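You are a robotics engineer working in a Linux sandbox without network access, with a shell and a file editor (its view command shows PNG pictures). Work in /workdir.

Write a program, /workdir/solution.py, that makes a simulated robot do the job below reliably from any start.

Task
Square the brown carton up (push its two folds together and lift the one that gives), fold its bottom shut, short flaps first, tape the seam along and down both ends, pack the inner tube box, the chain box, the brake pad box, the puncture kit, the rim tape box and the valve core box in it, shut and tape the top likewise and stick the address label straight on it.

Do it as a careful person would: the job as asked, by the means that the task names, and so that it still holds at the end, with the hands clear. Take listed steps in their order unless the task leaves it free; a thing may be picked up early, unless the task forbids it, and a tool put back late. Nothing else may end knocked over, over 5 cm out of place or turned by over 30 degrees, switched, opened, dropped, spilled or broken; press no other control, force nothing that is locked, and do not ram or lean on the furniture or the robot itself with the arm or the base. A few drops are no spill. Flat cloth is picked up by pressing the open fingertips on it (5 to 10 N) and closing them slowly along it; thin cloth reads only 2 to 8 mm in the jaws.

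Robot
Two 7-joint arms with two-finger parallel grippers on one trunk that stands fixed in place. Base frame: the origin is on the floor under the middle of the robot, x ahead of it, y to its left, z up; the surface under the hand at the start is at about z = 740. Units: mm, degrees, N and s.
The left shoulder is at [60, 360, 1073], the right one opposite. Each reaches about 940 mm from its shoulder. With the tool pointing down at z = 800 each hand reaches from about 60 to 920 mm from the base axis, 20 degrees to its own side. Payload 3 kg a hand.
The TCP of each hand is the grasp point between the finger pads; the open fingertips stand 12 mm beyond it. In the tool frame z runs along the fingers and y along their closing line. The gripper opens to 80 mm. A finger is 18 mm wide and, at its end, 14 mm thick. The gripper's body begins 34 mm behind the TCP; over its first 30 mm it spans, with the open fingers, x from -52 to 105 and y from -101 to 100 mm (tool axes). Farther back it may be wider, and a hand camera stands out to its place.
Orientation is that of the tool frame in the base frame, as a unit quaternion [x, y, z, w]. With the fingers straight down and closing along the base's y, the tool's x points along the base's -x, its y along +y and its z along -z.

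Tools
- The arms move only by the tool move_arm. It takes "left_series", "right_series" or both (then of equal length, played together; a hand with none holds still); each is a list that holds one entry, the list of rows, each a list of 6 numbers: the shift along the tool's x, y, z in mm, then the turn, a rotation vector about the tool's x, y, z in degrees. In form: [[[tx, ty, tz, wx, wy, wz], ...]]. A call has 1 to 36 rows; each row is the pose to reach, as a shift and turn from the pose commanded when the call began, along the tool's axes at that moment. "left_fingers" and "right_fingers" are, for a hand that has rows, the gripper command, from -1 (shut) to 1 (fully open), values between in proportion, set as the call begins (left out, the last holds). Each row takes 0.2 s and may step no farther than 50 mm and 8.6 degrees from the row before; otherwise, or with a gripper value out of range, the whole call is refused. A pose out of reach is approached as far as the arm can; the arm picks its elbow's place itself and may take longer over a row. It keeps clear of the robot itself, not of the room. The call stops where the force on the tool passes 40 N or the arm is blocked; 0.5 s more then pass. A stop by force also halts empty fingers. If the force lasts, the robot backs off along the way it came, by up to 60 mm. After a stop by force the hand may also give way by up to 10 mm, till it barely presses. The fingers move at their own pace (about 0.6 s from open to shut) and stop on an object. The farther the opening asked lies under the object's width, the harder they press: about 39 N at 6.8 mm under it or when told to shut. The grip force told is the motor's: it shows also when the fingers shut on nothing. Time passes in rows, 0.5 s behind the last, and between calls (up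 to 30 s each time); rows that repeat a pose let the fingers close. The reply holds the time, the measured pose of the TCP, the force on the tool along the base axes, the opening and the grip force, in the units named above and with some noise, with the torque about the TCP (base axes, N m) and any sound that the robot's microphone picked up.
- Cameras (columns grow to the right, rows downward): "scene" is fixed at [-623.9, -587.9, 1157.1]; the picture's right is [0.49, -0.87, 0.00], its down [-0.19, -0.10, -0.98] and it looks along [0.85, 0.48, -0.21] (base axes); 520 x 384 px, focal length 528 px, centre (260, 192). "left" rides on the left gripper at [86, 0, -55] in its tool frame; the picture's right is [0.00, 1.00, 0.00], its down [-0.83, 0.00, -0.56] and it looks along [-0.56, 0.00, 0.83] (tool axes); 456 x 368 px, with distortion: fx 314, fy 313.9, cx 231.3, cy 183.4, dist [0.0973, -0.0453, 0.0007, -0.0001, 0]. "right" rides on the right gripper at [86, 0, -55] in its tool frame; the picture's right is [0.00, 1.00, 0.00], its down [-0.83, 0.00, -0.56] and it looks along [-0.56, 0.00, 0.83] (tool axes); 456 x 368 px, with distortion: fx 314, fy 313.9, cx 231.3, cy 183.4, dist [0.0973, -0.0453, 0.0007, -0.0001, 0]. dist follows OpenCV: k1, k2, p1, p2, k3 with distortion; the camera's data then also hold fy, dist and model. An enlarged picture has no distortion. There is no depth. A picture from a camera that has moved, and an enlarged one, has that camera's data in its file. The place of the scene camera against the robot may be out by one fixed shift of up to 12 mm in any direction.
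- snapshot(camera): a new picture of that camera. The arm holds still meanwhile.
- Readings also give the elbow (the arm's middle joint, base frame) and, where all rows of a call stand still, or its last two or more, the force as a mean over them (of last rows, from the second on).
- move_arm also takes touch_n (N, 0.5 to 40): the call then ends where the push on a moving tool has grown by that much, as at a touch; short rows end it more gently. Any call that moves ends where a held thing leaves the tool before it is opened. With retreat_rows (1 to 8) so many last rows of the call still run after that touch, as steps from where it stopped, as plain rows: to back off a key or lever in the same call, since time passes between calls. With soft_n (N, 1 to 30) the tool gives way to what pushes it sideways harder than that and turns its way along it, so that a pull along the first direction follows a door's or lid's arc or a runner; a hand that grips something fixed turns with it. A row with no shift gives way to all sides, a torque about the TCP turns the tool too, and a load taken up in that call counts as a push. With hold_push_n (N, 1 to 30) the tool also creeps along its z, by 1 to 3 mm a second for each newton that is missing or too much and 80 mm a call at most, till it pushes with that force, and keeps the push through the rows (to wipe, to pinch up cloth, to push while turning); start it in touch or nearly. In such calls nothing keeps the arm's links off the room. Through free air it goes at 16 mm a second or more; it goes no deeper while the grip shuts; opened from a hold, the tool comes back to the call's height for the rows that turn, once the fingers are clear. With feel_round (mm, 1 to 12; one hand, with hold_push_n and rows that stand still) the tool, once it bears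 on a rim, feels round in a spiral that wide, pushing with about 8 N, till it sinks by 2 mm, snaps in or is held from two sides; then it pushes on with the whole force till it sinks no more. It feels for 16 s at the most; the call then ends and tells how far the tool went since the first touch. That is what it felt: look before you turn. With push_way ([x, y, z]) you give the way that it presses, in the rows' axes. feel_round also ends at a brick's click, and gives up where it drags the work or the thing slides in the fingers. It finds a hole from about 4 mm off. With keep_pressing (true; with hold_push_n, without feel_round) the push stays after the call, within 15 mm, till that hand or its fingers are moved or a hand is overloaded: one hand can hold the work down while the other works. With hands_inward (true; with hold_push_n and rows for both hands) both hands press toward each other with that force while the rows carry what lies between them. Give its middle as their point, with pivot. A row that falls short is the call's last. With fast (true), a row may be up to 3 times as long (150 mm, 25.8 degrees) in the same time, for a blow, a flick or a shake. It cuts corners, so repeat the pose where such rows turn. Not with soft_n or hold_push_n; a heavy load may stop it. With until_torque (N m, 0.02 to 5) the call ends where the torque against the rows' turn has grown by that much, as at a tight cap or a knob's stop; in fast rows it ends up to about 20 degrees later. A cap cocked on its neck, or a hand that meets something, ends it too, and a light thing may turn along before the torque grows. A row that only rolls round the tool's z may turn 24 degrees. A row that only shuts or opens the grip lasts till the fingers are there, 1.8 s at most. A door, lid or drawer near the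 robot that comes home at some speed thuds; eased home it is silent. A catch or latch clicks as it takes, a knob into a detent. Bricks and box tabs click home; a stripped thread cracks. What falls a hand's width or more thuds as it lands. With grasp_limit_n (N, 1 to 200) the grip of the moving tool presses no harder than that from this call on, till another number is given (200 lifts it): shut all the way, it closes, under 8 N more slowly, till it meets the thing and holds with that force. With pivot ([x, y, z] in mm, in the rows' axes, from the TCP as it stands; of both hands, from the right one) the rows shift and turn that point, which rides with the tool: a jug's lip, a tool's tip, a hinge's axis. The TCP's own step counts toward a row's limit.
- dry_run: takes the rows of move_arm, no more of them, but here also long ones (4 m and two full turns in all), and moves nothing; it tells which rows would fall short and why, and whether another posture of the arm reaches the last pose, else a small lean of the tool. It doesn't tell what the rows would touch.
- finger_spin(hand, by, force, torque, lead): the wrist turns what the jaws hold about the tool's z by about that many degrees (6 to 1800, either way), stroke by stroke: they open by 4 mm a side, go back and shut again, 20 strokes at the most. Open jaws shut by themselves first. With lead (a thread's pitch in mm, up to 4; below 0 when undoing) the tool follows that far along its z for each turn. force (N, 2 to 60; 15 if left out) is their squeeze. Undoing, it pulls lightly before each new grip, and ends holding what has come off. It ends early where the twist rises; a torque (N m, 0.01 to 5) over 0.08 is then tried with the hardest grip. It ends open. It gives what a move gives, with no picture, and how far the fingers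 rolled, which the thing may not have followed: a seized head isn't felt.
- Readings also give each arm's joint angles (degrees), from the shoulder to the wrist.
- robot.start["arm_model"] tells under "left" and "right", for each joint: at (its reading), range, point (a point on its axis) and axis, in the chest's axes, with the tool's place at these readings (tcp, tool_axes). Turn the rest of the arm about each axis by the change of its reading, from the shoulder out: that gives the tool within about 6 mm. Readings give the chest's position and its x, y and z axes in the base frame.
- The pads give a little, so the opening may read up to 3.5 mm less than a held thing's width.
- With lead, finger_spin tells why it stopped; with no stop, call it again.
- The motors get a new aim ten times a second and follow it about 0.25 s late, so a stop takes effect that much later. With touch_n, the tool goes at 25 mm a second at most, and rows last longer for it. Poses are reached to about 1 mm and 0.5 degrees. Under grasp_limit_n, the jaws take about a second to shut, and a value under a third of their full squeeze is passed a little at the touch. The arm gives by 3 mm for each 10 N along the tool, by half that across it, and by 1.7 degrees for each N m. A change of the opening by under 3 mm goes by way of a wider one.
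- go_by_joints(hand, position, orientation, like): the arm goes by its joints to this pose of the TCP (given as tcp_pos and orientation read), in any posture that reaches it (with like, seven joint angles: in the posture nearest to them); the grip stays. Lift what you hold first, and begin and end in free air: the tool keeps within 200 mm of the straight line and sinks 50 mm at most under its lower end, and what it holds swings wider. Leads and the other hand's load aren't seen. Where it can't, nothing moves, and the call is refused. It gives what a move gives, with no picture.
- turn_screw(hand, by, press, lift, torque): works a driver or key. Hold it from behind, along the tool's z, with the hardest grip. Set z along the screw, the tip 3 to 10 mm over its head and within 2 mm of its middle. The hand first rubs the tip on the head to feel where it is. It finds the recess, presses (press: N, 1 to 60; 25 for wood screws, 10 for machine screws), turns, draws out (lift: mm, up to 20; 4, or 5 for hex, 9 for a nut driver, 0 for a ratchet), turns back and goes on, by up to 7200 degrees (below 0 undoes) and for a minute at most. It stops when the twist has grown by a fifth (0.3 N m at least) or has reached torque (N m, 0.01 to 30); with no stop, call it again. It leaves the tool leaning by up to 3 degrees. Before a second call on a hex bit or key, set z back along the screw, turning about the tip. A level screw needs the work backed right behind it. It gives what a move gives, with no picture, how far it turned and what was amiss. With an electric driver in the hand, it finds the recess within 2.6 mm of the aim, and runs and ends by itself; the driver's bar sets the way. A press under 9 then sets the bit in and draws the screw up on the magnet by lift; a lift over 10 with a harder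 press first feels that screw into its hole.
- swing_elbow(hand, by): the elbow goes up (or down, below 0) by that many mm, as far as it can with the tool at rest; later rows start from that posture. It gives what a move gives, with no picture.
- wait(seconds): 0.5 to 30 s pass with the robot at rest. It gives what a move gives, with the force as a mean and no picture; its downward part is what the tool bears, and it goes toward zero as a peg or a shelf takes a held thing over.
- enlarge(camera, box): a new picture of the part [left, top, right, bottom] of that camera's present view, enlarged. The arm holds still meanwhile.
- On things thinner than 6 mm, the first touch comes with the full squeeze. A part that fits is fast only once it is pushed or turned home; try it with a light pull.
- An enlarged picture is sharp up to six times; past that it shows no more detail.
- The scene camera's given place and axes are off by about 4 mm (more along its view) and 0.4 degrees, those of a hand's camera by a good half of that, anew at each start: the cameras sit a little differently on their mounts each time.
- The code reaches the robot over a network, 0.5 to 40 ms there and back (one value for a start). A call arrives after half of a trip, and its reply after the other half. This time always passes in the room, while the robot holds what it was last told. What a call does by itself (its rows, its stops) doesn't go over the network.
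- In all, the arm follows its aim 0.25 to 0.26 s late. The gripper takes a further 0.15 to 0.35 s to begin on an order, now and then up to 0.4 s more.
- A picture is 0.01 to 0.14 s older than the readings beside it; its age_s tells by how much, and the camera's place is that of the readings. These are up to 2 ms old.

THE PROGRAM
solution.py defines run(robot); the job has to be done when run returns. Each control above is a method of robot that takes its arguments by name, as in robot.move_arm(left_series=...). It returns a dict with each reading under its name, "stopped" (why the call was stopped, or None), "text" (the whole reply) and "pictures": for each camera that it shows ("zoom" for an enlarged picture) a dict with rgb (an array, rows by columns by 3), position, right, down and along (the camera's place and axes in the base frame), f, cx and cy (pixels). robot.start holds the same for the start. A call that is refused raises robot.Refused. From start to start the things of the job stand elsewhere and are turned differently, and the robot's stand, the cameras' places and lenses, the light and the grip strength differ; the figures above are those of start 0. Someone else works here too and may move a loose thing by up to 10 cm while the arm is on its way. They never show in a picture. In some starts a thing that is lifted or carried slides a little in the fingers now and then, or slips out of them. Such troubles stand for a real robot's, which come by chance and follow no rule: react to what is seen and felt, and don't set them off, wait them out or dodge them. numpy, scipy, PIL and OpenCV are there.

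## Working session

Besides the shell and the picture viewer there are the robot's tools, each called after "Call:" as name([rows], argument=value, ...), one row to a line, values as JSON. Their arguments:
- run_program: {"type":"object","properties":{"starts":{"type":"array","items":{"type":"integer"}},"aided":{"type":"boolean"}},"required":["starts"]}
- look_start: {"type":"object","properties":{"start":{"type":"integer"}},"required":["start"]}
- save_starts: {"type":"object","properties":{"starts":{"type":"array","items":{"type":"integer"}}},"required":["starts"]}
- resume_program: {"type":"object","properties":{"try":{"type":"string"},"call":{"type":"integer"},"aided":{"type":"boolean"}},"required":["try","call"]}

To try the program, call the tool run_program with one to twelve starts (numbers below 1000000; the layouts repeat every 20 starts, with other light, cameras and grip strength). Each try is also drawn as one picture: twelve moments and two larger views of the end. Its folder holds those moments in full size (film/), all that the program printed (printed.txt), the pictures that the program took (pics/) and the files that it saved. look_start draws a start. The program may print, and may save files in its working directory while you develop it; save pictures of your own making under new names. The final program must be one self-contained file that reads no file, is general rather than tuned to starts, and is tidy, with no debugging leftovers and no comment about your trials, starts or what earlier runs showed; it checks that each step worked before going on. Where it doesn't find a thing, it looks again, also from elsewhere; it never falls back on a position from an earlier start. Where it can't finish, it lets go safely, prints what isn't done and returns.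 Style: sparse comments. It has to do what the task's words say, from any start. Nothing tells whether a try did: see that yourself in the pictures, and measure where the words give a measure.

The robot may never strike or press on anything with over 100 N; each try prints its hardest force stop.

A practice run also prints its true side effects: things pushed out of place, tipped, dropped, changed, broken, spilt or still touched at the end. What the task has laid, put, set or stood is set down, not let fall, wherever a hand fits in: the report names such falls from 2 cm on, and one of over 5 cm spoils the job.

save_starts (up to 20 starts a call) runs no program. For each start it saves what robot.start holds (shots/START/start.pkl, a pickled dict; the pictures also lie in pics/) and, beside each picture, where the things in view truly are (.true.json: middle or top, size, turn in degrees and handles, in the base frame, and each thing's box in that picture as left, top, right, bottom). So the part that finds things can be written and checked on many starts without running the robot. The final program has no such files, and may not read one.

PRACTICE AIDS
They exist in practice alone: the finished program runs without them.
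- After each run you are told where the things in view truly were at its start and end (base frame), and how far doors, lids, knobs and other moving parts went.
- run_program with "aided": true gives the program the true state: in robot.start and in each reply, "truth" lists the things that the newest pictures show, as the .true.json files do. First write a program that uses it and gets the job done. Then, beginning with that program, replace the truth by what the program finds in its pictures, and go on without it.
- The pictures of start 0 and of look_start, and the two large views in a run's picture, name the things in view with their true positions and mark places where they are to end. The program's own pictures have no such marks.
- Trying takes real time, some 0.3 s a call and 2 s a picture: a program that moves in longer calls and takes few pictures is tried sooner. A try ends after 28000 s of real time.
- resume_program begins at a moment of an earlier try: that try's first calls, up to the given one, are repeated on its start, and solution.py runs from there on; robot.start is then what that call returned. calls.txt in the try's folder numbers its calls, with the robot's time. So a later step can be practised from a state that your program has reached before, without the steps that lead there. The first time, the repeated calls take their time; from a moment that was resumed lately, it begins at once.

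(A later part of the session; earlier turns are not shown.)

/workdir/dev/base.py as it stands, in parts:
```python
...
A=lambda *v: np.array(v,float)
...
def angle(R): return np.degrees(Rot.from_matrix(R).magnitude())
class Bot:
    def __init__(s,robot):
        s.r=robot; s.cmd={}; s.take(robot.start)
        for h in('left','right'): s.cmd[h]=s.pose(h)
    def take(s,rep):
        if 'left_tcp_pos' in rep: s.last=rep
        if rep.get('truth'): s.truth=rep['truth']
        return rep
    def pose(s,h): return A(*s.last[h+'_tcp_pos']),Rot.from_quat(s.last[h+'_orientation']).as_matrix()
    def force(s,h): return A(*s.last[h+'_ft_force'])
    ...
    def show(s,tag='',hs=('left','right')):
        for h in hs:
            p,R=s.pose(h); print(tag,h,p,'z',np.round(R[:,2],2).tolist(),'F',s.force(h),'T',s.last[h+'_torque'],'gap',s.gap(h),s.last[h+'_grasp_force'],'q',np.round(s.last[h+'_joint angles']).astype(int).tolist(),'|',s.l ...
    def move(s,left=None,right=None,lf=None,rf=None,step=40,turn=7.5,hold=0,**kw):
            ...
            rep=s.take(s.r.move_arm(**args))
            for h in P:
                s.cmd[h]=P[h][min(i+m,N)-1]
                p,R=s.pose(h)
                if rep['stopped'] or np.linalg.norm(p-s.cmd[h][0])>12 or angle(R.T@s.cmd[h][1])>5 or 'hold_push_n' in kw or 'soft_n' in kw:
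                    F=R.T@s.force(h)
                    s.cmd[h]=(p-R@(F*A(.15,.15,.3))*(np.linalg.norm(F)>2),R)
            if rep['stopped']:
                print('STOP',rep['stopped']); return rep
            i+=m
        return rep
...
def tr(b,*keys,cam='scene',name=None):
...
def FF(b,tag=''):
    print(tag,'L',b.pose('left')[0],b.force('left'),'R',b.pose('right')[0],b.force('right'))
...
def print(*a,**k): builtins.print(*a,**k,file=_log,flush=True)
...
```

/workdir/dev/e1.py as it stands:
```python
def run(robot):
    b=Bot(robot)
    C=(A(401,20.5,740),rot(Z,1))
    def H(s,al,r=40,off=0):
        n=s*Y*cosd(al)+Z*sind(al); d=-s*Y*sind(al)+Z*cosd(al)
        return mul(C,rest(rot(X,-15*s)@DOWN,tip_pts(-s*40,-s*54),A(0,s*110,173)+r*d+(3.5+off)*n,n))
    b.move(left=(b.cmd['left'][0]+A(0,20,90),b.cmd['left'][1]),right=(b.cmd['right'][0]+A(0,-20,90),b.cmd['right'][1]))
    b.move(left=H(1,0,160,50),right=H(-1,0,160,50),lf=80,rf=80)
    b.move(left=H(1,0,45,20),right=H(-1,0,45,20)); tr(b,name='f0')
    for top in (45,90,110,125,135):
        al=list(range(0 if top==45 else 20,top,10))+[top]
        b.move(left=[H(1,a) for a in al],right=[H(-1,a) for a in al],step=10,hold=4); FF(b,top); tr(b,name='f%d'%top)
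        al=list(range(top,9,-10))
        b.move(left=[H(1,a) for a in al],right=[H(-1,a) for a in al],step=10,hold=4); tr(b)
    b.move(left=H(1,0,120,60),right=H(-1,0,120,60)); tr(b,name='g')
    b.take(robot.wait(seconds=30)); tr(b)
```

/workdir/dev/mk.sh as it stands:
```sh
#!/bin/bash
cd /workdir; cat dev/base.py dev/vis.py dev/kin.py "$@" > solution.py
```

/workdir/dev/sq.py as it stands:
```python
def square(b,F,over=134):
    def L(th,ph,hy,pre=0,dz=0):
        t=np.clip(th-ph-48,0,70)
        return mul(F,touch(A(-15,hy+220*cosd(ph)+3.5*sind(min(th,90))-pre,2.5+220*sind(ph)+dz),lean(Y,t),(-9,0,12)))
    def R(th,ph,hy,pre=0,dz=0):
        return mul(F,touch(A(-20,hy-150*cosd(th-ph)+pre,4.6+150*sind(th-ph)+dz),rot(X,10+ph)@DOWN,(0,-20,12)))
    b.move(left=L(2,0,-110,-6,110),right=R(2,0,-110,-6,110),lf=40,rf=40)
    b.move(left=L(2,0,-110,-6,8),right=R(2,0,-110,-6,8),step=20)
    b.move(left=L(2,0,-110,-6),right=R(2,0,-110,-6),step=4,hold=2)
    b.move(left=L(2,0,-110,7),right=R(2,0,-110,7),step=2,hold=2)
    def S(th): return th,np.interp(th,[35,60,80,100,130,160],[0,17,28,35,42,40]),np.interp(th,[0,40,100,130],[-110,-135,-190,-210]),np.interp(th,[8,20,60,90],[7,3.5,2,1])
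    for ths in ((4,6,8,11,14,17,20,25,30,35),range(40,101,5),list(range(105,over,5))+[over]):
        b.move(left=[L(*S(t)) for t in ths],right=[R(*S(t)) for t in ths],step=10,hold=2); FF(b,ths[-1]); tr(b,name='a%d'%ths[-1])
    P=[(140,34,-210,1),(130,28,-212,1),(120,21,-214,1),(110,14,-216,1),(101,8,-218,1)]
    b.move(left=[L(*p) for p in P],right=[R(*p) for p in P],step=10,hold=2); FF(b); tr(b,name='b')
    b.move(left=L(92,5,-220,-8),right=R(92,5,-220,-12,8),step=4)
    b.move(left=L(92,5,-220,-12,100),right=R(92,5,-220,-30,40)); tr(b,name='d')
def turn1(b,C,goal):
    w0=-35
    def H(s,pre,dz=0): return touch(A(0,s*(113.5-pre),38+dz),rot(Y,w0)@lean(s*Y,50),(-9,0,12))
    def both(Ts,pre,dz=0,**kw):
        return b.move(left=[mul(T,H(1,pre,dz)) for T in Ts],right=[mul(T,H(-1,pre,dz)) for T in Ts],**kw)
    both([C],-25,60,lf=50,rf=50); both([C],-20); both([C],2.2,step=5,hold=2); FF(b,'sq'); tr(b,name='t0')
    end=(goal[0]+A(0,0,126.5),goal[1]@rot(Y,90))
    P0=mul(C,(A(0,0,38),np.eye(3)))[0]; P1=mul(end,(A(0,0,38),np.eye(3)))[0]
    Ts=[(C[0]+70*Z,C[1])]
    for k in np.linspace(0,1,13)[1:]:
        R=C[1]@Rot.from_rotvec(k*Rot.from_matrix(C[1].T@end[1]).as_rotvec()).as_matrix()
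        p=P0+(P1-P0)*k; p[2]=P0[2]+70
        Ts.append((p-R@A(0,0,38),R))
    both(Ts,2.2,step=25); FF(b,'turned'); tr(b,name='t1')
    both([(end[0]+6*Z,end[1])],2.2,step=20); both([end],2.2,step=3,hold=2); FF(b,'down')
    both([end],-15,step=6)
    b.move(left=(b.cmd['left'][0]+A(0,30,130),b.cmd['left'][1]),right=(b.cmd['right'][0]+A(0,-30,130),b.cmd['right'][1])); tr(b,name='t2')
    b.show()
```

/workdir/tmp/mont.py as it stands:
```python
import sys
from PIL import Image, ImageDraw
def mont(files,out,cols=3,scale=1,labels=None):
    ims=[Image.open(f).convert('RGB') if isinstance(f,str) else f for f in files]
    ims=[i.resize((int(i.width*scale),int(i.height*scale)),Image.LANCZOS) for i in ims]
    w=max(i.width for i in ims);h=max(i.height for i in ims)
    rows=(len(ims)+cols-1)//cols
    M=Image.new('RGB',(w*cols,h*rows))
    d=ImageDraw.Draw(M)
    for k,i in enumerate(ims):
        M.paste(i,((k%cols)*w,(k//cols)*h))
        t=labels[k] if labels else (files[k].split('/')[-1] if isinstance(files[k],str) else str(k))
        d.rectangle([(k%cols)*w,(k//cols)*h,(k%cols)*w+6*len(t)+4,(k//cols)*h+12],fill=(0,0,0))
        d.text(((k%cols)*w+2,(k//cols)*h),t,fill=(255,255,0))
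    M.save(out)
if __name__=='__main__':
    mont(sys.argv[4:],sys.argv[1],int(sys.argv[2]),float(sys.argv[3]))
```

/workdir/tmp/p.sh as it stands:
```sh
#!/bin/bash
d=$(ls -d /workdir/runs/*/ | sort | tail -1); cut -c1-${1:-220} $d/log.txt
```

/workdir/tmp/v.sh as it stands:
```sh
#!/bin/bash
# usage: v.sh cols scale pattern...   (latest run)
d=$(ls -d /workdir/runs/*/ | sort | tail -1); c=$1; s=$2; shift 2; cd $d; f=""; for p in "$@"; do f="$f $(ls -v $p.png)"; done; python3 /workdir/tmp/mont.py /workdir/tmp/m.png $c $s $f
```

Call:
resume_program(try="020_start2", call=26, aided=true)

```text
start 2: the program ran to its end; ended at 114 s after 28 calls; force stops 0; side effects: none; picture: runs/022_start2/film.png
truly, at the start (base frame, mm): brown carton middle [423.0, 100.0, 742.0], turned -90.0 degrees; inner tube box middle [420.0, 412.0, 761.0], turned 117.0 degrees; brown carton inside top [378.0, 100.0, 818.0], turned -90.0 degrees; chain box middle [314.0, 415.0, 754.0], turned 84.0 degrees; brake pad box middle [600.0, 31.0, 755.0], turned -131.0 degrees; puncture kit middle [638.0, 167.0, 751.0], turned -103.0 degrees; rim tape box middle [671.0, 353.0, 752.0], turned 77.0 degrees; valve core box middle [512.0, 381.0, 752.0], turned -127.0 degrees; address label middle [423.0, -410.0, 815.0], turned -90.0 degrees; brown carton back top flap middle [512.0, -50.0, 751.0], turned to 0.0 degrees (shut 90.0, open 0.0); brown carton back wall middle [423.0, -50.0, 751.0], turned to 178.0 degrees (shut 90.0, open 0.0); brown carton back bottom flap middle [334.0, -50.0, 751.0], turned to 0.0 degrees (shut 90.0, open 0.0); brown carton front top flap middle [512.0, 100.0, 742.0], turned to 0.0 degrees (shut 90.0, open 0.0); red tape gun middle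 [452.0, -254.0, 769.0], turned 0.0 degrees; brown carton left top flap middle [508.0, 135.0, 748.0], turned to 0.0 degrees (shut 90.0, open 0.0); brown carton left wall middle [423.0, 135.0, 748.0], turned to 2.0 degrees (shut 90.0, open 0.0)
truly, at the end (base frame, mm): brown carton middle [306.0, 16.0, 742.0], turned -86.0 degrees; inner tube box middle [420.0, 412.0, 761.0], turned 117.0 degrees; chain box middle [314.0, 415.0, 754.0], turned 84.0 degrees; brake pad box middle [600.0, 31.0, 755.0], turned -131.0 degrees; puncture kit middle [638.0, 167.0, 751.0], turned -103.0 degrees; rim tape box middle [671.0, 353.0, 752.0], turned 77.0 degrees; valve core box middle [512.0, 381.0, 752.0], turned -127.0 degrees; address label middle [423.0, -410.0, 815.0], turned -90.0 degrees; brown carton right top flap middle [400.0, -101.0, 817.0], turned to -0.0 degrees (shut 90.0, open 0.0); brown carton left top flap middle [383.0, 122.0, 818.0], turned to 0.0 degrees (shut 90.0, open 0.0); brown carton back top flap middle [396.0, 0.0, 893.0], turned to 1.5 degrees (shut 90.0, open 0.0); brown carton right wall middle [315.0, -107.0, 818.0], turned to 81.0 degrees (shut 90.0, open 0.0); brown carton back wall middle [308.0, -7.0, 894.0], turned to 99.0 degrees (shut 90.0, open 0.0); brown carton left wall middle [298.0, 116.0, 818.0], turned to 81.0 degrees (shut 90.0, open 0.0); red tape gun middle [452.0, -254.0, 769.0], turned 0.0 degrees; brown carton right bottom flap middle [231.0, -114.0, 817.0], turned to 0.0 degrees (shut 90.0, open 0.0)
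truly, parts that move: brown carton back top flap turns from 90 (shut) to 0 (open) degrees: 0 at the start, 0 to 7.7 on the way, 1.5 at the end; brown carton back wall turns from 90 (shut) to 0 (open) degrees: 178 at the start, 98.3 to 178 on the way, 99 at the end; brown carton back bottom flap turns from 90 (shut) to 0 (open) degrees: 0 at the start, 0 to 0.2 on the way, 0.2 at the end; brown carton front top flap turns from 90 (shut) to 0 (open) degrees: 0 at the start, 0 to 1.2 on the way, 1.2 at the end; brown carton left top flap turns from 90 (shut) to 0 (open) degrees: 0 at the start, 0 to 0 on the way, 0 at the end; brown carton left wall turns from 90 (shut) to 0 (open) degrees: 2 at the start, 2 to 81.7 on the way, 81 at the end; brown carton right top flap turns from 90 (shut) to 0 (open) degrees: -0 at the start, -0 to -0 on the way, -0 at the end; brown carton right wall turns from 90 (shut) to 0 (open) degrees: 81.7 at the start, 81 to 81.7 on the way, 81 at the end
```

```bash
cd /workdir; tmp/p.sh 200; tmp/v.sh 3 .7 f0 f45 f90 f110 f135 g; tail -1 runs/022*/calls.txt | cut -c1-150
```

```text
    C[306.0, 16.0, 742.0] y-86.0 t0 btf=0.2 bw=98.3 ltf=0 lw=81.7 rbf=0 rtf=-0 rw=81.7
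45 L [397.9 156.3 943.9] [-0.1 -0.2  0.5] R [ 403.4 -114.1  945.4] [ 0.5 -0.3  0.2]
    C[306.0, 16.0, 742.0] y-86.0 t0 bbf=0.2 btf=0.2 bw=98.3 ltf=0 lw=81.7 rbf=0 rtf=-0 rw=81.7
    C[306.0, 16.0, 742.0] y-86.0 t0 bbf=0.2 btf=0.2 bw=98.3 ltf=0 lw=81.7 rbf=0 rtf=-0 rw=81.7
90 L [397.8 139.5 916.9] [ 0.8 -1.1 -0.5] R [403.  -96.7 918.3] [-0.6  0.8  0. ]
    C[306.0, 16.0, 742.0] y-86.0 t0 bbf=0.2 btf=0.2 bw=98.3 ltf=0 lw=81.7 rbf=0 rtf=-0 rw=81.7
    C[306.0, 16.0, 742.0] y-86.0 t0 btf=0.2 bw=98.3 ltf=0 lw=81.7 rbf=0 rtf=-0 rw=81.7
110 L [397.3 139.7 905.2] [-0.2 -0.1  0.2] R [402.8 -96.6 906.6] [-0.4 -0.2  0. ]
    C[306.0, 16.0, 742.0] y-86.0 t0 btf=0.2 bw=98.3 ftf=1.2 ltf=0 lw=81.7 rbf=0 rtf=-0 rw=81.7
    C[306.0, 16.0, 742.0] y-86.0 t0 btf=0.2 bw=98.3 ltf=0 lw=81.7 rbf=0 rtf=-0 rw=81.7
125 L [397.4 141.8 896.3] [ 0.4 -0.2  0.3] R [402.6 -99.1 897.4] [ 0.1  0.6 -0.5]
    C[306.0, 16.0, 742.0] y-86.0 t0 btf=0.8 bw=98.4 ftf=1.2 ltf=0 lw=81.6 rbf=0 rtf=-0 rw=81.6
    C[306.0, 16.0, 742.0] y-86.0 t0 btf=0.8 bw=98.4 ltf=0 lw=81.6 rbf=0 rtf=-0 rw=81.6
135 L [398.6 143.7 890.8] [ 0.2 -2.1  3.1] R [ 402.6 -101.1  892.2] [0.5 0.5 3.1]
    C[306.0, 16.0, 742.0] y-86.0 t1 btf=7.7 bw=98.4 ftf=1.2 ltf=0 lw=81.6 rbf=0 rtf=-0 rw=81.6
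    C[306.0, 16.0, 742.0] y-86.0 t0 bbf=0.2 btf=1.5 bw=99 ltf=0 lw=81 rbf=0 rtf=-0 rw=81
    C[306.0, 16.0, 742.0] y-86.0 t0 btf=1.5 bw=99 ltf=0 lw=81 rbf=0 rtf=-0 rw=81
    C[306.0, 16.0, 742.0] y-86.0 t0 btf=1.5 bw=99 ltf=0 lw=81 rbf=0 rtf=-0 rw=81
54 114.1 s snapshot
```

View /workdir/tmp/m.png

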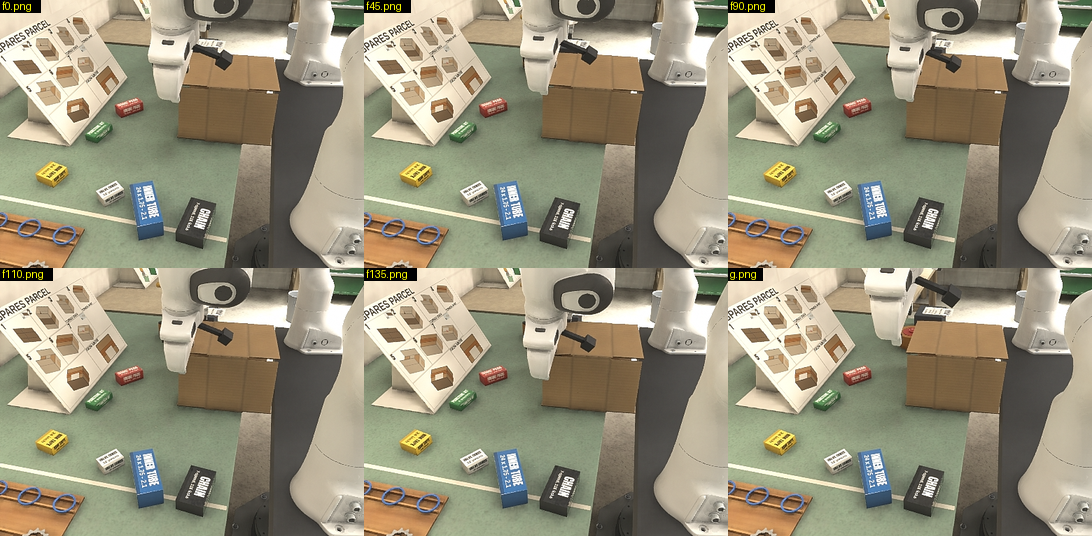

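```bash
cd /workdir; ls runs/021_start2/film | head -20; head -30 runs/021_start2/calls.txt | paste - <(head -30 runs/020_start2/calls.txt) | tail -16; python3 tmp/mont.py tmp/m.png 3 .7 $(ls runs/021_start2/film/*.png | head -6)
```

```text
00_0s.png
01_12s.png
02_25s.png
03_39s.png
04_47s.png
05_53s.png
06_59s.png
07_66s.png
08_73s.png
09_81s.png
10_113s.png
11_113s.png
15 27.9 s snapshot	15 27.9 s snapshot
16 31.8 s move_arm	16 31.9 s move_arm
17 32.9 s move_arm	17 32.8 s move_arm
18 34.8 s move_arm	18 34.7 s move_arm
19 34.8 s snapshot	19 34.7 s snapshot
20 38.6 s move_arm	20 38.3 s move_arm
21 38.6 s snapshot	21 38.3 s snapshot
22 39.8 s move_arm	22 39.5 s move_arm
23 41.1 s move_arm	23 40.8 s move_arm
24 42.2 s move_arm	24 41.9 s move_arm
25 43.5 s move_arm	25 43.2 s move_arm
26 43.5 s snapshot	26 43.2 s snapshot
27 46.3 s move_arm	
28 47.4 s move_arm	
29 47.4 s snapshot	
30 50.4 s move_arm	
```

View /workdir/tmp/m.png

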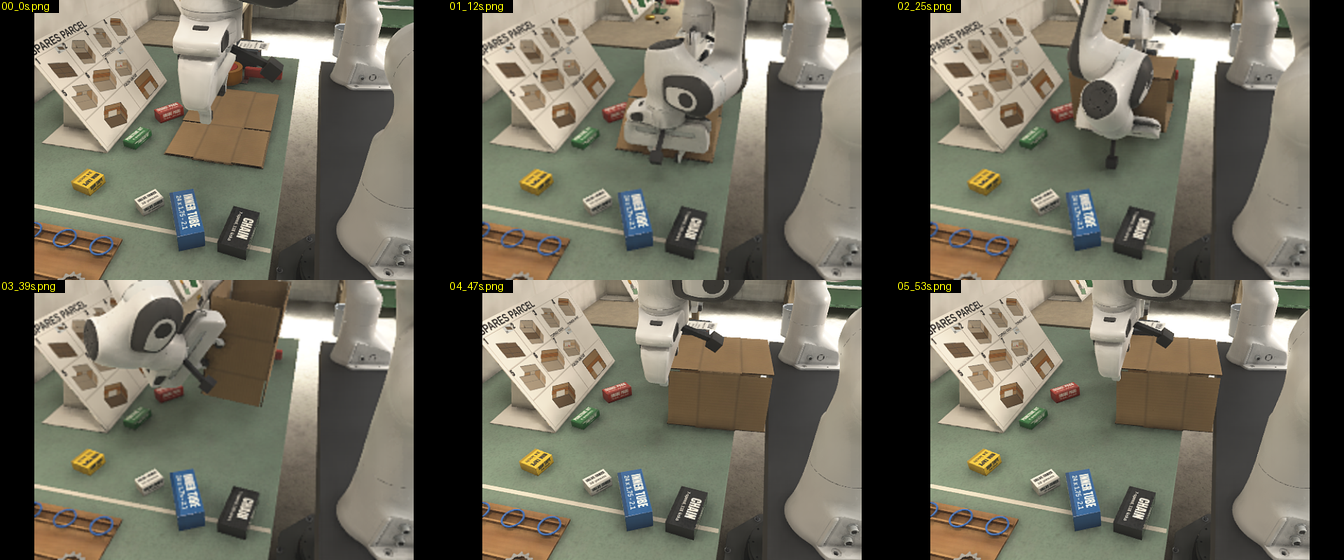

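```bash
cd /workdir; python3 - <<'E'
s=open('dev/e1.py').read()
s=s.replace("    C=(A(401","    square(b,(A(423,100,740),np.eye(3)))\n    turn1(b,(A(423,-10,818.5),np.eye(3)),(A(400,20,740),np.eye(3)))\n    C=(A(401")
s=s.replace("(45,90,110,125,135)","(45,90,110,122,132)")
open('dev/e1.py','w').write(s)
E
dev/mk.sh dev/sq.py dev/e1.py
```

```text
(no output)
```

Call:
run_program(starts=[2], aided=true)

```text
start 2: the program ran to its end; ended at 112 s after 54 calls; force stops 5, the hardest at 57 N; side effects: none; picture: runs/023_start2/film.png
truly, at the start (base frame, mm): brown carton middle [423.0, 100.0, 742.0], turned -90.0 degrees; inner tube box middle [420.0, 412.0, 761.0], turned 117.0 degrees; brown carton inside top [378.0, 100.0, 818.0], turned -90.0 degrees; chain box middle [314.0, 415.0, 754.0], turned 84.0 degrees; brake pad box middle [600.0, 31.0, 755.0], turned -131.0 degrees; puncture kit middle [638.0, 167.0, 751.0], turned -103.0 degrees; rim tape box middle [671.0, 353.0, 752.0], turned 77.0 degrees; valve core box middle [512.0, 381.0, 752.0], turned -127.0 degrees; address label middle [423.0, -410.0, 815.0], turned -90.0 degrees; brown carton back top flap middle [512.0, -50.0, 751.0], turned to 0.0 degrees (shut 90.0, open 0.0); brown carton back wall middle [423.0, -50.0, 751.0], turned to 178.0 degrees (shut 90.0, open 0.0); brown carton back bottom flap middle [334.0, -50.0, 751.0], turned to 0.0 degrees (shut 90.0, open 0.0); brown carton front top flap middle [512.0, 100.0, 742.0], turned to 0.0 degrees (shut 90.0, open 0.0); red tape gun middle [452.0, -254.0, 769.0], turned 0.0 degrees; brown carton left top flap middle [508.0, 135.0, 748.0], turned to 0.0 degrees (shut 90.0, open 0.0); brown carton left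 wall middle [423.0, 135.0, 748.0], turned to 2.0 degrees (shut 90.0, open 0.0)
truly, at the end (base frame, mm): brown carton middle [405.0, 46.0, 742.0], turned -86.0 degrees; inner tube box middle [420.0, 412.0, 761.0], turned 117.0 degrees; brown carton inside top [360.0, 44.0, 818.0], turned -86.0 degrees; chain box middle [314.0, 415.0, 754.0], turned 84.0 degrees; brake pad box middle [600.0, 31.0, 755.0], turned -131.0 degrees; puncture kit middle [638.0, 167.0, 751.0], turned -103.0 degrees; rim tape box middle [671.0, 353.0, 752.0], turned 77.0 degrees; valve core box middle [512.0, 381.0, 752.0], turned -127.0 degrees; address label middle [423.0, -410.0, 815.0], turned -90.0 degrees; brown carton back wall middle [411.0, -43.0, 866.0], turned to 126.6 degrees (shut 90.0, open 0.0); brown carton back bottom flap middle [322.0, -48.0, 866.0], turned to 0.0 degrees (shut 90.0, open 0.0); brown carton right wall middle [415.0, -109.0, 803.0], turned to 53.4 degrees (shut 90.0, open 0.0); brown carton back top flap middle [499.0, -37.0, 866.0], turned to 0.0 degrees (shut 90.0, open 0.0); brown carton right bottom flap middle [330.0, -115.0, 803.0], turned to -0.0 degrees (shut 90.0, open 0.0); brown carton left wall middle [400.0, 113.0, 805.0], turned to 53.4 degrees (shut 90.0, open 0.0); brown carton right top flap middle [500.0, -104.0, 803.0], turned to -0.0 degrees (shut 90.0, open 0.0)
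truly, parts that move: brown carton back top flap turns from 90 (shut) to 0 (open) degrees: 0 at the start, 0 to 0 on the way, 0 at the end; brown carton back wall turns from 90 (shut) to 0 (open) degrees: 178 at the start, 45.2 to 178 on the way, 126.6 at the end; brown carton back bottom flap turns from 90 (shut) to 0 (open) degrees: 0 at the start, 0 to 0 on the way, 0 at the end; brown carton front top flap turns from 90 (shut) to 0 (open) degrees: 0 at the start, 0 to 1.1 on the way, 1.1 at the end; brown carton left top flap turns from 90 (shut) to 0 (open) degrees: 0 at the start, 0 to 0 on the way, 0 at the end; brown carton left wall turns from 90 (shut) to 0 (open) degrees: 2 at the start, 2 to 134.8 on the way, 53.4 at the end; brown carton left bottom flap turns from 90 (shut) to 0 (open) degrees: 0 at the start, 0 to 0 on the way, 0 at the end; brown carton front bottom flap turns from 90 (shut) to 0 (open) degrees: 0 at the start, 0 to 1 on the way, 1 at the end
```

```bash
cd /workdir; tmp/p.sh 200 | sed 's/ [a-z]tf=[-0-9.]*//g; s/ [br]w=[-0-9.]*//g' | tail -n +5; tmp/v.sh 3 .7 f0 f45 f90 f110 f132 g; tail -1 runs/023*/calls.txt | cut -c1-150
```

```text
134 L [408.4  70.8 891.4] [ 0.1  0.8 -0.4] R [ 402.8 -100.4  918. ] [-0.5 -0.1 -0.2]
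    C[423.0, -26.0, 815.0] y-90.0 t42 bbf=0 fbf=0 lbf=0 lw=134.8 rbf=-0
 L [408.2 116.6 775.5] [ 0.1  0.  -0.4] R [403.1 -94.2 912.3] [0.2 0.1 1. ]
    C[423.0, -8.0, 758.0] y-90.0 t8 bbf=0 fbf=0 lbf=0 lw=101 rbf=-0
    C[422.0, -10.0, 742.0] y-90.0 t0 bbf=0 fbf=0 lbf=0 lw=80.9 rbf=-0
sq L [422.6 116.9 856.7] [-0.2  2.6 -0.2] R [ 422.3 -141.4  858.3] [ 1.5 -2.5 -0.7]
    C[421.0, -7.0, 742.0] y-89.0 t0 bbf=0 lbf=0 lw=87.4 rbf=-0
turned L [438.4 146.5 927.8] [-0.5 -0.7  0.7] R [ 440.  -112.5  932.2] [ 3.4 -2.6 14.7]
    C[406.0, 1.0, 742.0] y-86.0 t0 bbf=0 lbf=0 lw=81.7 rbf=-0
STOP stopped in row 2 (right hand): the force on the tool passed its limit at 43 N (the readings are from after the stop); the commanded pose is now the measured one
STOP stopped in row 6 (right hand): the force on the tool passed its limit at 48 N (the readings are from after the stop); the commanded pose is now the measured one
down L [437.8 146.9 909.6] [0.2 0.6 0.1] R [ 442.8 -113.3  931.1] [-0.7 -1.3  5.3]
STOP stopped in row 4 (right hand): the force on the tool passed its limit at 57 N (the readings are from after the stop); the commanded pose is now the measured one
    C[406.0, 2.0, 742.0] y-86.0 t0 bbf=0 lbf=0 lw=78.9 rbf=-0
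 left [ 439.8  180.4 1030. ] z [-0.53, -0.76, -0.37] F [-0.2  0.4 -0.2] T [-0.03, 0.02, -0.01] gap 49.9 0.0 q [12, 3, -10, 132, 52, 96, -82] | None
 right [ 444.5 -149.7 1057.1] z [-0.52, 0.76, -0.38] F [ 0.4 -0.1  0.5] T [-0.01, 0.03, 0.04] gap 37.0 0.2 q [99, -31, -88, 133, 33, 75, -61] | None
    C[406.0, 2.0, 742.0] y-86.0 t0 bbf=0 lbf=0 lw=78.9 rbf=-0
45 L [398.6 156.8 945. ] [0.4 0.7 0. ] R [ 403.5 -116.   946.5] [ 0.4 -0.1 -0.1]
    C[406.0, 2.0, 742.0] y-86.0 t0 bbf=0 lbf=0 lw=78.9 rbf=-0
    C[406.0, 2.0, 742.0] y-86.0 t0 bbf=0 lbf=0 lw=78.9 rbf=-0
90 L [399.  140.2 917.9] [-0.2  0.7  0.2] R [403.5 -99.4 919.5] [ 0.  -0.3  0.1]
    C[406.0, 2.0, 742.0] y-86.0 t0 bbf=0 fbf=1 lbf=0 lw=78.9 rbf=-0
    C[406.0, 2.0, 742.0] y-86.0 t0 bbf=0 lbf=0 lw=78.9 rbf=-0
110 L [397.4 139.2 906.3] [-0.8 -0.2  0.5] R [ 403.9 -100.7  914.9] [-6.4 -5.9 25.5]
    C[406.0, 2.0, 742.0] y-86.0 t0 bbf=0 fbf=1 lbf=0 lw=77.8 rbf=-0
    C[406.0, 2.0, 742.0] y-86.0 t0 bbf=0 lbf=0 lw=78.2 rbf=-0
STOP stopped in row 12 (right hand): the force on the tool passed its limit at 44 N (the readings are from after the stop); the commanded pose is now the measured one
122 L [398.7 141.4 902.1] [ 0.5  0.4 -0.3] R [ 404.5 -101.6  913.6] [-0.9 -0.7  3.4]
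    C[407.0, 2.0, 742.0] y-86.0 t0 bbf=0 fbf=1 lbf=0 lw=75.1 rbf=-0
STOP stopped in row 3 (right hand): the force on the tool passed its limit at 47 N (the readings are from after the stop); the commanded pose is now the measured one
    C[407.0, 3.0, 742.0] y-86.0 t0 bbf=0 fbf=1 lbf=0 lw=74 rbf=-0
132 L [398.5 143.1 893.7] [ 0.6 -0.4  0.6] R [ 402.8 -101.   894.2] [-0.2 -0.5  0.4]
    C[405.0, 46.0, 742.0] y-86.0 t0 bbf=0 lbf=0 lw=53.4 rbf=-0
    C[405.0, 46.0, 742.0] y-86.0 t0 bbf=0 lbf=0 lw=53.4 rbf=-0
    C[405.0, 46.0, 742.0] y-86.0 t0 bbf=0 lw=53.4 rbf=-0
    C[405.0, 46.0, 742.0] y-86.0 t0 bbf=0 lw=53.4 rbf=-0
54 112.1 s snapshot
```

View /workdir/tmp/m.png

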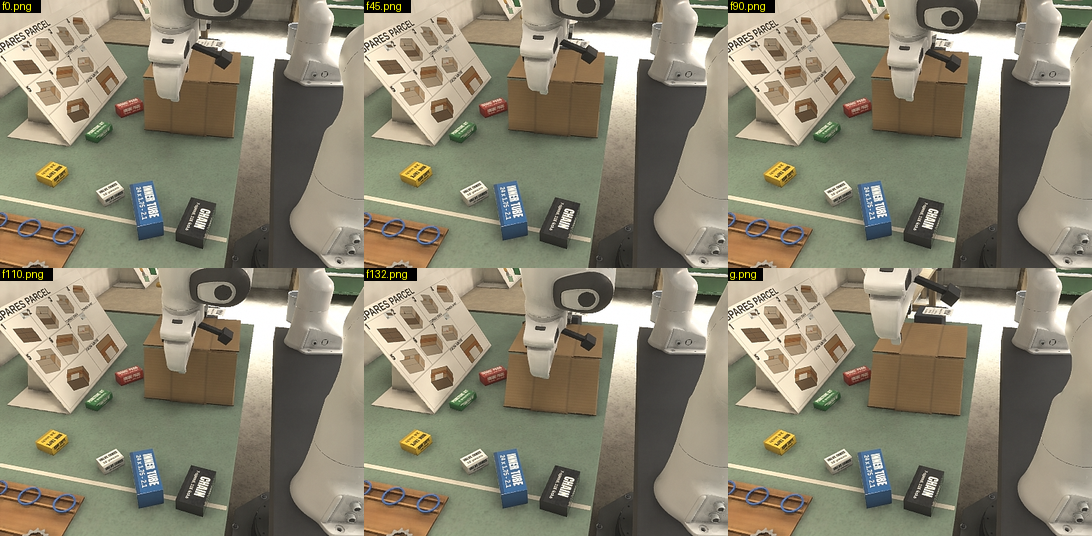

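```bash
cd /workdir; python3 - <<'E'
s=open('dev/sq.py').read()
s=s.replace("both([C],2.2,step=5,hold=2); FF(b,'sq')","pre=2\n    for k in range(4):\n        both([C],pre,step=5,hold=3); f=(b.force('left')-b.force('right'))@C[1][:,1]/2\n        if f>11: break\n        pre+=(13-f)/3.2\n    FF(b,'sq')")
s=s.replace(",2.2,",",pre,")
open('dev/sq.py','w').write(s)
E
dev/mk.sh dev/sq.py dev/e1.py
```

```text
(no output)
```

Call:
run_program(starts=[2], aided=true)

```text
start 2: the program ran to its end; ended at 117 s after 57 calls; force stops 9, the hardest at 53 N; side effects: none; picture: runs/024_start2/film.png
truly, at the start (base frame, mm): brown carton middle [423.0, 100.0, 742.0], turned -90.0 degrees; inner tube box middle [420.0, 412.0, 761.0], turned 117.0 degrees; brown carton inside top [378.0, 100.0, 818.0], turned -90.0 degrees; chain box middle [314.0, 415.0, 754.0], turned 84.0 degrees; brake pad box middle [600.0, 31.0, 755.0], turned -131.0 degrees; puncture kit middle [638.0, 167.0, 751.0], turned -103.0 degrees; rim tape box middle [671.0, 353.0, 752.0], turned 77.0 degrees; valve core box middle [512.0, 381.0, 752.0], turned -127.0 degrees; address label middle [423.0, -410.0, 815.0], turned -90.0 degrees; brown carton back top flap middle [512.0, -50.0, 751.0], turned to 0.0 degrees (shut 90.0, open 0.0); brown carton back wall middle [423.0, -50.0, 751.0], turned to 178.0 degrees (shut 90.0, open 0.0); brown carton back bottom flap middle [334.0, -50.0, 751.0], turned to 0.0 degrees (shut 90.0, open 0.0); brown carton front top flap middle [512.0, 100.0, 742.0], turned to 0.0 degrees (shut 90.0, open 0.0); red tape gun middle [452.0, -254.0, 769.0], turned 0.0 degrees; brown carton left top flap middle [508.0, 135.0, 748.0], turned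 to 0.0 degrees (shut 90.0, open 0.0); brown carton left wall middle [423.0, 135.0, 748.0], turned to 2.0 degrees (shut 90.0, open 0.0)
truly, at the end (base frame, mm): brown carton middle [410.0, 40.0, 742.0], turned -83.0 degrees; inner tube box middle [420.0, 412.0, 761.0], turned 117.0 degrees; brown carton inside top [366.0, 34.0, 818.0], turned -83.0 degrees; chain box middle [314.0, 415.0, 754.0], turned 84.0 degrees; brake pad box middle [600.0, 31.0, 755.0], turned -131.0 degrees; puncture kit middle [638.0, 167.0, 751.0], turned -103.0 degrees; rim tape box middle [671.0, 353.0, 752.0], turned 77.0 degrees; valve core box middle [512.0, 381.0, 752.0], turned -127.0 degrees; address label middle [423.0, -410.0, 815.0], turned -90.0 degrees; brown carton back wall middle [421.0, -48.0, 866.0], turned to 126.4 degrees (shut 90.0, open 0.0); brown carton back bottom flap middle [332.0, -59.0, 866.0], turned to 0.0 degrees (shut 90.0, open 0.0); brown carton right wall middle [429.0, -115.0, 803.0], turned to 53.6 degrees (shut 90.0, open 0.0); brown carton right bottom flap middle [344.0, -125.0, 803.0], turned to -0.0 degrees (shut 90.0, open 0.0); brown carton back top flap middle [509.0, -38.0, 865.0], turned to 1.4 degrees (shut 90.0, open 0.0); brown carton left wall middle [402.0, 106.0, 805.0], turned to 53.6 degrees (shut 90.0, open 0.0); brown carton right top flap middle [513.0, -105.0, 803.0], turned to 0.0 degrees (shut 90.0, open 0.0)
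truly, parts that move: brown carton back top flap turns from 90 (shut) to 0 (open) degrees: 0 at the start, 0 to 3.9 on the way, 1.4 at the end; brown carton back wall turns from 90 (shut) to 0 (open) degrees: 178 at the start, 45.1 to 178 on the way, 126.4 at the end; brown carton back bottom flap turns from 90 (shut) to 0 (open) degrees: 0 at the start, 0 to 0 on the way, 0 at the end; brown carton front top flap turns from 90 (shut) to 0 (open) degrees: 0 at the start, 0 to 1.5 on the way, 1.2 at the end; brown carton left top flap turns from 90 (shut) to 0 (open) degrees: 0 at the start, 0 to 0 on the way, 0 at the end; brown carton left wall turns from 90 (shut) to 0 (open) degrees: 2 at the start, 2 to 134.9 on the way, 53.6 at the end; brown carton left bottom flap turns from 90 (shut) to 0 (open) degrees: 0 at the start, 0 to 0 on the way, 0 at the end; brown carton front bottom flap turns from 90 (shut) to 0 (open) degrees: 0 at the start, 0 to 1.3 on the way, 1.3 at the end
```

```bash
cd /workdir; tmp/p.sh 200 | sed 's/ [a-z]tf=[-0-9.]*//g; s/ [br]w=[-0-9.]*//g' | tail -n +9; tmp/v.sh 3 .6 f0 f45 f90 f110 f132 g; tail -1 runs/024*/calls.txt | cut -c1-150
```

```text
    C[423.0, -13.0, 742.0] y-90.0 t0 bbf=0 fbf=0 lbf=0 lw=80.8 rbf=-0
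STOP stopped in row 2 (right hand): the force on the tool passed its limit at 50 N (the readings are from after the stop); the commanded pose is now the measured one
STOP stopped in row 4 (right hand): the force on the tool passed its limit at 51 N (the readings are from after the stop); the commanded pose is now the measured one
STOP stopped in row 4 (right hand): the force on the tool passed its limit at 42 N (the readings are from after the stop); the commanded pose is now the measured one
STOP stopped in row 4 (right hand): the force on the tool passed its limit at 46 N (the readings are from after the stop); the commanded pose is now the measured one
STOP stopped in row 4 (right hand): the force on the tool passed its limit at 49 N (the readings are from after the stop); the commanded pose is now the measured one
sq L [421.9 126.7 883.9] [ 0.2  0.6 -0.3] R [ 423.1 -158.   916.5] [ 0.  -2.8  9.4]
    C[430.0, -3.0, 742.0] y-92.0 t0 bbf=0 fbf=1.3 lbf=0 lw=76.5 rbf=-0
STOP stopped in row 14 (right hand): the force on the tool passed its limit at 53 N (the readings are from after the stop); the commanded pose is now the measured one
turned L [437.4 128.9 924.7] [-0.1  1.  -1.2] R [ 450.7 -101.1  936. ] [ 1.3 -0.6  1.2]
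    C[426.0, -2.0, 743.0] y-90.0 t1 bbf=0 lbf=0 lw=79.7 rbf=-0
STOP stopped in row 3 (right hand): the force on the tool passed its limit at 45 N (the readings are from after the stop); the commanded pose is now the measured one
STOP stopped in row 7 (right hand): the force on the tool passed its limit at 44 N (the readings are from after the stop); the commanded pose is now the measured one
down L [436.6 129.7 905.2] [ 0.3 -1.3 -0.8] R [ 462.7 -105.6  927.1] [-0.3 -1.9  4.7]
STOP stopped in row 4 (right hand): the force on the tool passed its limit at 41 N (the readings are from after the stop); the commanded pose is now the measured one
    C[411.0, 31.0, 742.0] y-83.0 t0 bbf=0 lbf=0 lw=59 rbf=-0
 left [ 434.2  169.3 1028.1] z [-0.49, -0.76, -0.42] F [0.2 0.1 0.6] T [-0.01, 0.03, 0.02] gap 49.9 0.0 q [13, 0, -9, 134, 53, 91, -84] | None
 right [ 467.6 -146.6 1051.4] z [-0.37, 0.75, -0.54] F [0.4 0.8 0.2] T [0.01, 0.03, 0.0] gap 48.8 0.1 q [96, -33, -81, 135, 27, 62, -63] | None
    C[411.0, 31.0, 742.0] y-83.0 t0 bbf=0 lbf=0 lw=59 rbf=-0
45 L [398.6 156.4 946.5] [ 0.1  0.9 -0.4] R [ 402.8 -114.9  946.7] [ 0.4 -0.1  0.4]
    C[411.0, 31.0, 742.0] y-83.0 t0 bbf=0 lbf=0 lw=59 rbf=-0
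    C[411.0, 31.0, 742.0] y-83.0 t0 bbf=0 lbf=0 lw=59 rbf=-0
90 L [399.6 139.2 918.5] [-0.7 -0.1  0.6] R [403.3 -98.5 918.5] [-0.3 -0.4 -0.9]
    C[411.0, 31.0, 742.0] y-83.0 t0 bbf=0 lbf=0 lw=59 rbf=-0
    C[411.0, 31.0, 742.0] y-83.0 t0 bbf=0 lbf=0 lw=59 rbf=-0
110 L [398.9 138.4 906.7] [0.7 0.1 0.6] R [402.7 -98.4 905.8] [0.2 0.6 0. ]
    C[411.0, 31.0, 742.0] y-83.0 t0 bbf=0 lbf=0 lw=59 rbf=-0
    C[411.0, 31.0, 742.0] y-83.0 t0 bbf=0 lbf=0 lw=59 rbf=-0
122 L [398.8 140.7 898.5] [0.6 0.  0.2] R [402.7 -99.7 900.2] [ 0.3 -0.1 -0.5]
    C[410.0, 34.0, 742.0] y-83.0 t0 bbf=0 lbf=0 lw=57.7 rbf=-0
    C[410.0, 34.0, 742.0] y-83.0 t0 bbf=0 lbf=0 lw=57.7 rbf=-0
132 L [398.2 142.6 893.1] [0.6 0.6 0.2] R [ 402.8 -102.3  893.6] [ 0.  -1.   1.4]
    C[410.0, 40.0, 742.0] y-83.0 t0 bbf=0 lbf=0 lw=53.4 rbf=-0
    C[410.0, 40.0, 742.0] y-83.0 t0 bbf=0 lbf=0 lw=53.6 rbf=-0
    C[410.0, 40.0, 742.0] y-83.0 t0 bbf=0 lw=53.6 rbf=-0
    C[410.0, 40.0, 742.0] y-83.0 t0 bbf=0 lw=53.6 rbf=-0
57 117.3 s snapshot
```

View /workdir/tmp/m.png

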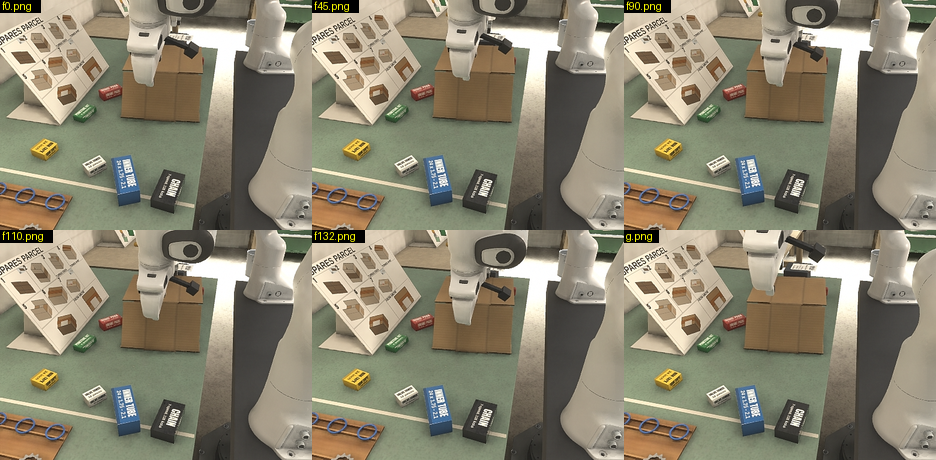

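```bash
cd /workdir; python3 - <<'E'
s=open('dev/sq.py').read()
s=s.replace("both([C],-25,60,lf=50,rf=50); both([C],-20);","both([C],-55,70,lf=50,rf=50); both([C],-50);")
s=s.replace("right=R(92,5,-220,-30,40))","right=R(92,5,-220,-70,50))")
s=s.replace("both([C],pre,step=5,hold=3)","both([C],pre,step=8,hold=3)")
open('dev/sq.py','w').write(s)
s=open('dev/base.py').read()
s=s.replace("print('STOP',rep['stopped']); return rep","print('STOP',rep['stopped'][:90])\n                if 'touch_n' not in kw and not getattr(s,'lax',0): s.show(); tr(s,name='stop'); raise Abort\n                return rep")
s=s.replace("class Bot:","class Abort(Exception): pass\nclass Bot:")
open('dev/base.py','w').write(s)
open('dev/mk.sh','w').write('''#!/bin/bash
cd /workdir; cat dev/base.py dev/vis.py dev/kin.py "$@" | sed 's/^def run(robot)/def run0(robot)/' > solution.py
cat >> solution.py <<'Q'
def run(robot):
    try: run0(robot)
    except Abort: print('aborted')
Q
''')
E
dev/mk.sh dev/sq.py dev/e1.py
```

```text
(no output)
```

Call:
run_program(starts=[2], aided=true)

```text
start 2: the program ran to its end; ended at 117 s after 56 calls; force stops 0; side effects: none; picture: runs/025_start2/film.png
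truly, at the start (base frame, mm): brown carton middle [423.0, 100.0, 742.0], turned -90.0 degrees; inner tube box middle [420.0, 412.0, 761.0], turned 117.0 degrees; brown carton inside top [378.0, 100.0, 818.0], turned -90.0 degrees; chain box middle [314.0, 415.0, 754.0], turned 84.0 degrees; brake pad box middle [600.0, 31.0, 755.0], turned -131.0 degrees; puncture kit middle [638.0, 167.0, 751.0], turned -103.0 degrees; rim tape box middle [671.0, 353.0, 752.0], turned 77.0 degrees; valve core box middle [512.0, 381.0, 752.0], turned -127.0 degrees; address label middle [423.0, -410.0, 815.0], turned -90.0 degrees; brown carton back top flap middle [512.0, -50.0, 751.0], turned to 0.0 degrees (shut 90.0, open 0.0); brown carton back wall middle [423.0, -50.0, 751.0], turned to 178.0 degrees (shut 90.0, open 0.0); brown carton back bottom flap middle [334.0, -50.0, 751.0], turned to 0.0 degrees (shut 90.0, open 0.0); brown carton front top flap middle [512.0, 100.0, 742.0], turned to 0.0 degrees (shut 90.0, open 0.0); red tape gun middle [452.0, -254.0, 769.0], turned 0.0 degrees; brown carton left top flap middle [508.0, 135.0, 748.0], turned to 0.0 degrees (shut 90.0, open 0.0); brown carton left wall middle [423.0, 135.0, 748.0], turned to 2.0 degrees (shut 90.0, open 0.0)
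truly, at the end (base frame, mm): brown carton middle [321.0, 20.0, 866.0], turned -91.0 degrees; inner tube box middle [420.0, 412.0, 761.0], turned 117.0 degrees; chain box middle [314.0, 415.0, 754.0], turned 84.0 degrees; brake pad box middle [600.0, 31.0, 755.0], turned -131.0 degrees; puncture kit middle [638.0, 167.0, 751.0], turned -103.0 degrees; rim tape box middle [671.0, 353.0, 752.0], turned 77.0 degrees; valve core box middle [512.0, 381.0, 752.0], turned -127.0 degrees; address label middle [423.0, -410.0, 815.0], turned -90.0 degrees; brown carton right bottom flap middle [397.0, -58.0, 927.0], turned to 68.2 degrees (shut 90.0, open 0.0); brown carton left bottom flap middle [398.0, 94.0, 926.0], turned to 69.9 degrees (shut 90.0, open 0.0); brown carton left wall middle [399.0, 130.0, 866.0], turned to 89.3 degrees (shut 90.0, open 0.0); brown carton right wall middle [396.0, -94.0, 866.0], turned to 89.3 degrees (shut 90.0, open 0.0); brown carton back bottom flap middle [474.0, 16.0, 955.0], turned to 0.0 degrees (shut 90.0, open 0.0); brown carton front bottom flap middle [321.0, 20.0, 955.0], turned to 0.0 degrees (shut 90.0, open 0.0); brown carton left top flap middle [399.0, 130.0, 782.0], turned to 0.0 degrees (shut 90.0, open 0.0); brown carton right top flap middle [396.0, -94.0, 782.0], turned to -0.0 degrees (shut 90.0, open 0.0)
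truly, parts that move: brown carton back top flap turns from 90 (shut) to 0 (open) degrees: 0 at the start, 0 to 0.7 on the way, 0.7 at the end; brown carton back wall turns from 90 (shut) to 0 (open) degrees: 178 at the start, 45.3 to 178 on the way, 90.7 at the end; brown carton back bottom flap turns from 90 (shut) to 0 (open) degrees: 0 at the start, 0 to 0 on the way, 0 at the end; brown carton front top flap turns from 90 (shut) to 0 (open) degrees: 0 at the start, 0 to 0.7 on the way, 0.7 at the end; brown carton left top flap turns from 90 (shut) to 0 (open) degrees: 0 at the start, 0 to 0 on the way, 0 at the end; brown carton left wall turns from 90 (shut) to 0 (open) degrees: 2 at the start, 2 to 134.7 on the way, 89.3 at the end; brown carton left bottom flap turns from 90 (shut) to 0 (open) degrees: 0 at the start, 0 to 127.4 on the way, 69.9 at the end; brown carton front bottom flap turns from 90 (shut) to 0 (open) degrees: 0 at the start, 0 to 0 on the way, 0 at the end
```

```bash
cd /workdir; tmp/p.sh 200 | sed 's/ [a-z]tf=[-0-9.]*//g; s/ [br]w=[-0-9.]*//g' | tail -n +9; tail -1 runs/025*/calls.txt | cut -c1-150
```

```text
    C[423.0, -9.0, 742.0] y-90.0 t0 bbf=0 fbf=0 lbf=0 lw=80.8 rbf=-0
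sq L [420.9 116.7 857. ] [-0.2 12.3  1.7] R [ 421.1 -140.6  858.4] [  0.7 -11.1   0. ]
    C[421.0, -12.0, 742.0] y-90.0 t0 bbf=0 fbf=0 lbf=0 lw=89.9 rbf=-0
turned L [439.2 146.7 927.2] [ 0.3 11.1 -0.6] R [ 438.3 -110.3  927.2] [ -0.2 -11.2  -1. ]
    C[323.0, 18.0, 926.0] y-91.0 t90 bbf=0 fbf=0 lbf=0 lw=91 rbf=-0
down L [439.9 146.2 867.2] [-0.1 11.3  0.9] R [ 439.3 -110.8  867. ] [  1.2 -11.3   2.4]
    C[322.0, 17.0, 866.0] y-90.0 t90 bbf=0 fbf=0 lbf=0 lw=90.3 rbf=-0
 left [440.1 193.8 998.5] z [-0.52, -0.77, -0.37] F [ 1.1  0.1 -0.6] T [-0.06, 0.0, 0.01] gap 50.2 0.1 q [14, 7, -14, 132, 51, 95, -85] | None
 right [ 436.9 -155.9  997.3] z [-0.53, 0.76, -0.37] F [ 0.7  0.6 -0.7] T [0.02, 0.02, 0.01] gap 50.0 0.0 q [108, -31, -99, 135, 34, 72, -67] | None
    C[322.0, 17.0, 866.0] y-90.0 t90 fbf=0 lbf=0 lw=90.3 rbf=-0
45 L [398.8 156.5 946. ] [-0.2  5.4  0.3] R [ 402.8 -120.7  946.2] [ 0.2 -6.7  0.1]
    C[321.0, 17.0, 867.0] y-91.0 t90 bbf=0 fbf=0 lbf=41.4 lw=91.4 rbf=40.1
    C[322.0, 18.0, 866.0] y-90.0 t90 bbf=0 fbf=0 lbf=19.1 lw=90.8 rbf=18.4
90 L [399.1 139.5 919.4] [-0.3  3.3  4.3] R [ 403.1 -102.9  921.1] [ 0.5 -3.8  4. ]
    C[322.0, 16.0, 866.0] y-91.0 t90 bbf=0 fbf=0 lbf=83.3 lw=91 rbf=81.1
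    C[321.0, 16.0, 866.0] y-91.0 t90 bbf=0 fbf=0 lbf=42.8 lw=90.9 rbf=41.6
110 L [399.4 139.5 908.8] [-0.9  1.8  4.9] R [ 402.4 -102.2  909. ] [ 0.7 -1.9  5. ]
    C[321.0, 17.0, 866.0] y-91.0 t90 bbf=0 lbf=102.8 lw=90.6 rbf=100.9
    C[321.0, 17.0, 866.0] y-91.0 t90 fbf=0 lbf=54.2 lw=90.2 rbf=53.1
122 L [399.7 139.5 900.5] [-0.1  0.7  6. ] R [ 402.8 -103.4  901.8] [ 0.  -0.7  4.8]
    C[321.0, 18.0, 866.0] y-91.0 t90 lbf=116.4 lw=90 rbf=113.3
    C[321.0, 19.0, 866.0] y-91.0 t90 bbf=0 fbf=0 lbf=62.5 lw=89.8 rbf=60.8
132 L [400.2 141.9 893.8] [ 0.1 -1.7  4. ] R [ 402.  -105.3  895.1] [0.4 0.9 4.6]
    C[321.0, 19.0, 866.0] y-91.0 t90 bbf=0 lbf=127.4 lw=89.6 rbf=124.5
    C[321.0, 20.0, 866.0] y-91.0 t90 bbf=0 fbf=0 lbf=69.9 lw=89.3
    C[321.0, 20.0, 866.0] y-91.0 t90 bbf=0 fbf=0 lbf=69.9 lw=89.3 rbf=68.2
    C[321.0, 20.0, 866.0] y-91.0 t90 bbf=0 fbf=0 lbf=69.9 lw=89.3 rbf=68.2
56 117.4 s snapshot
```

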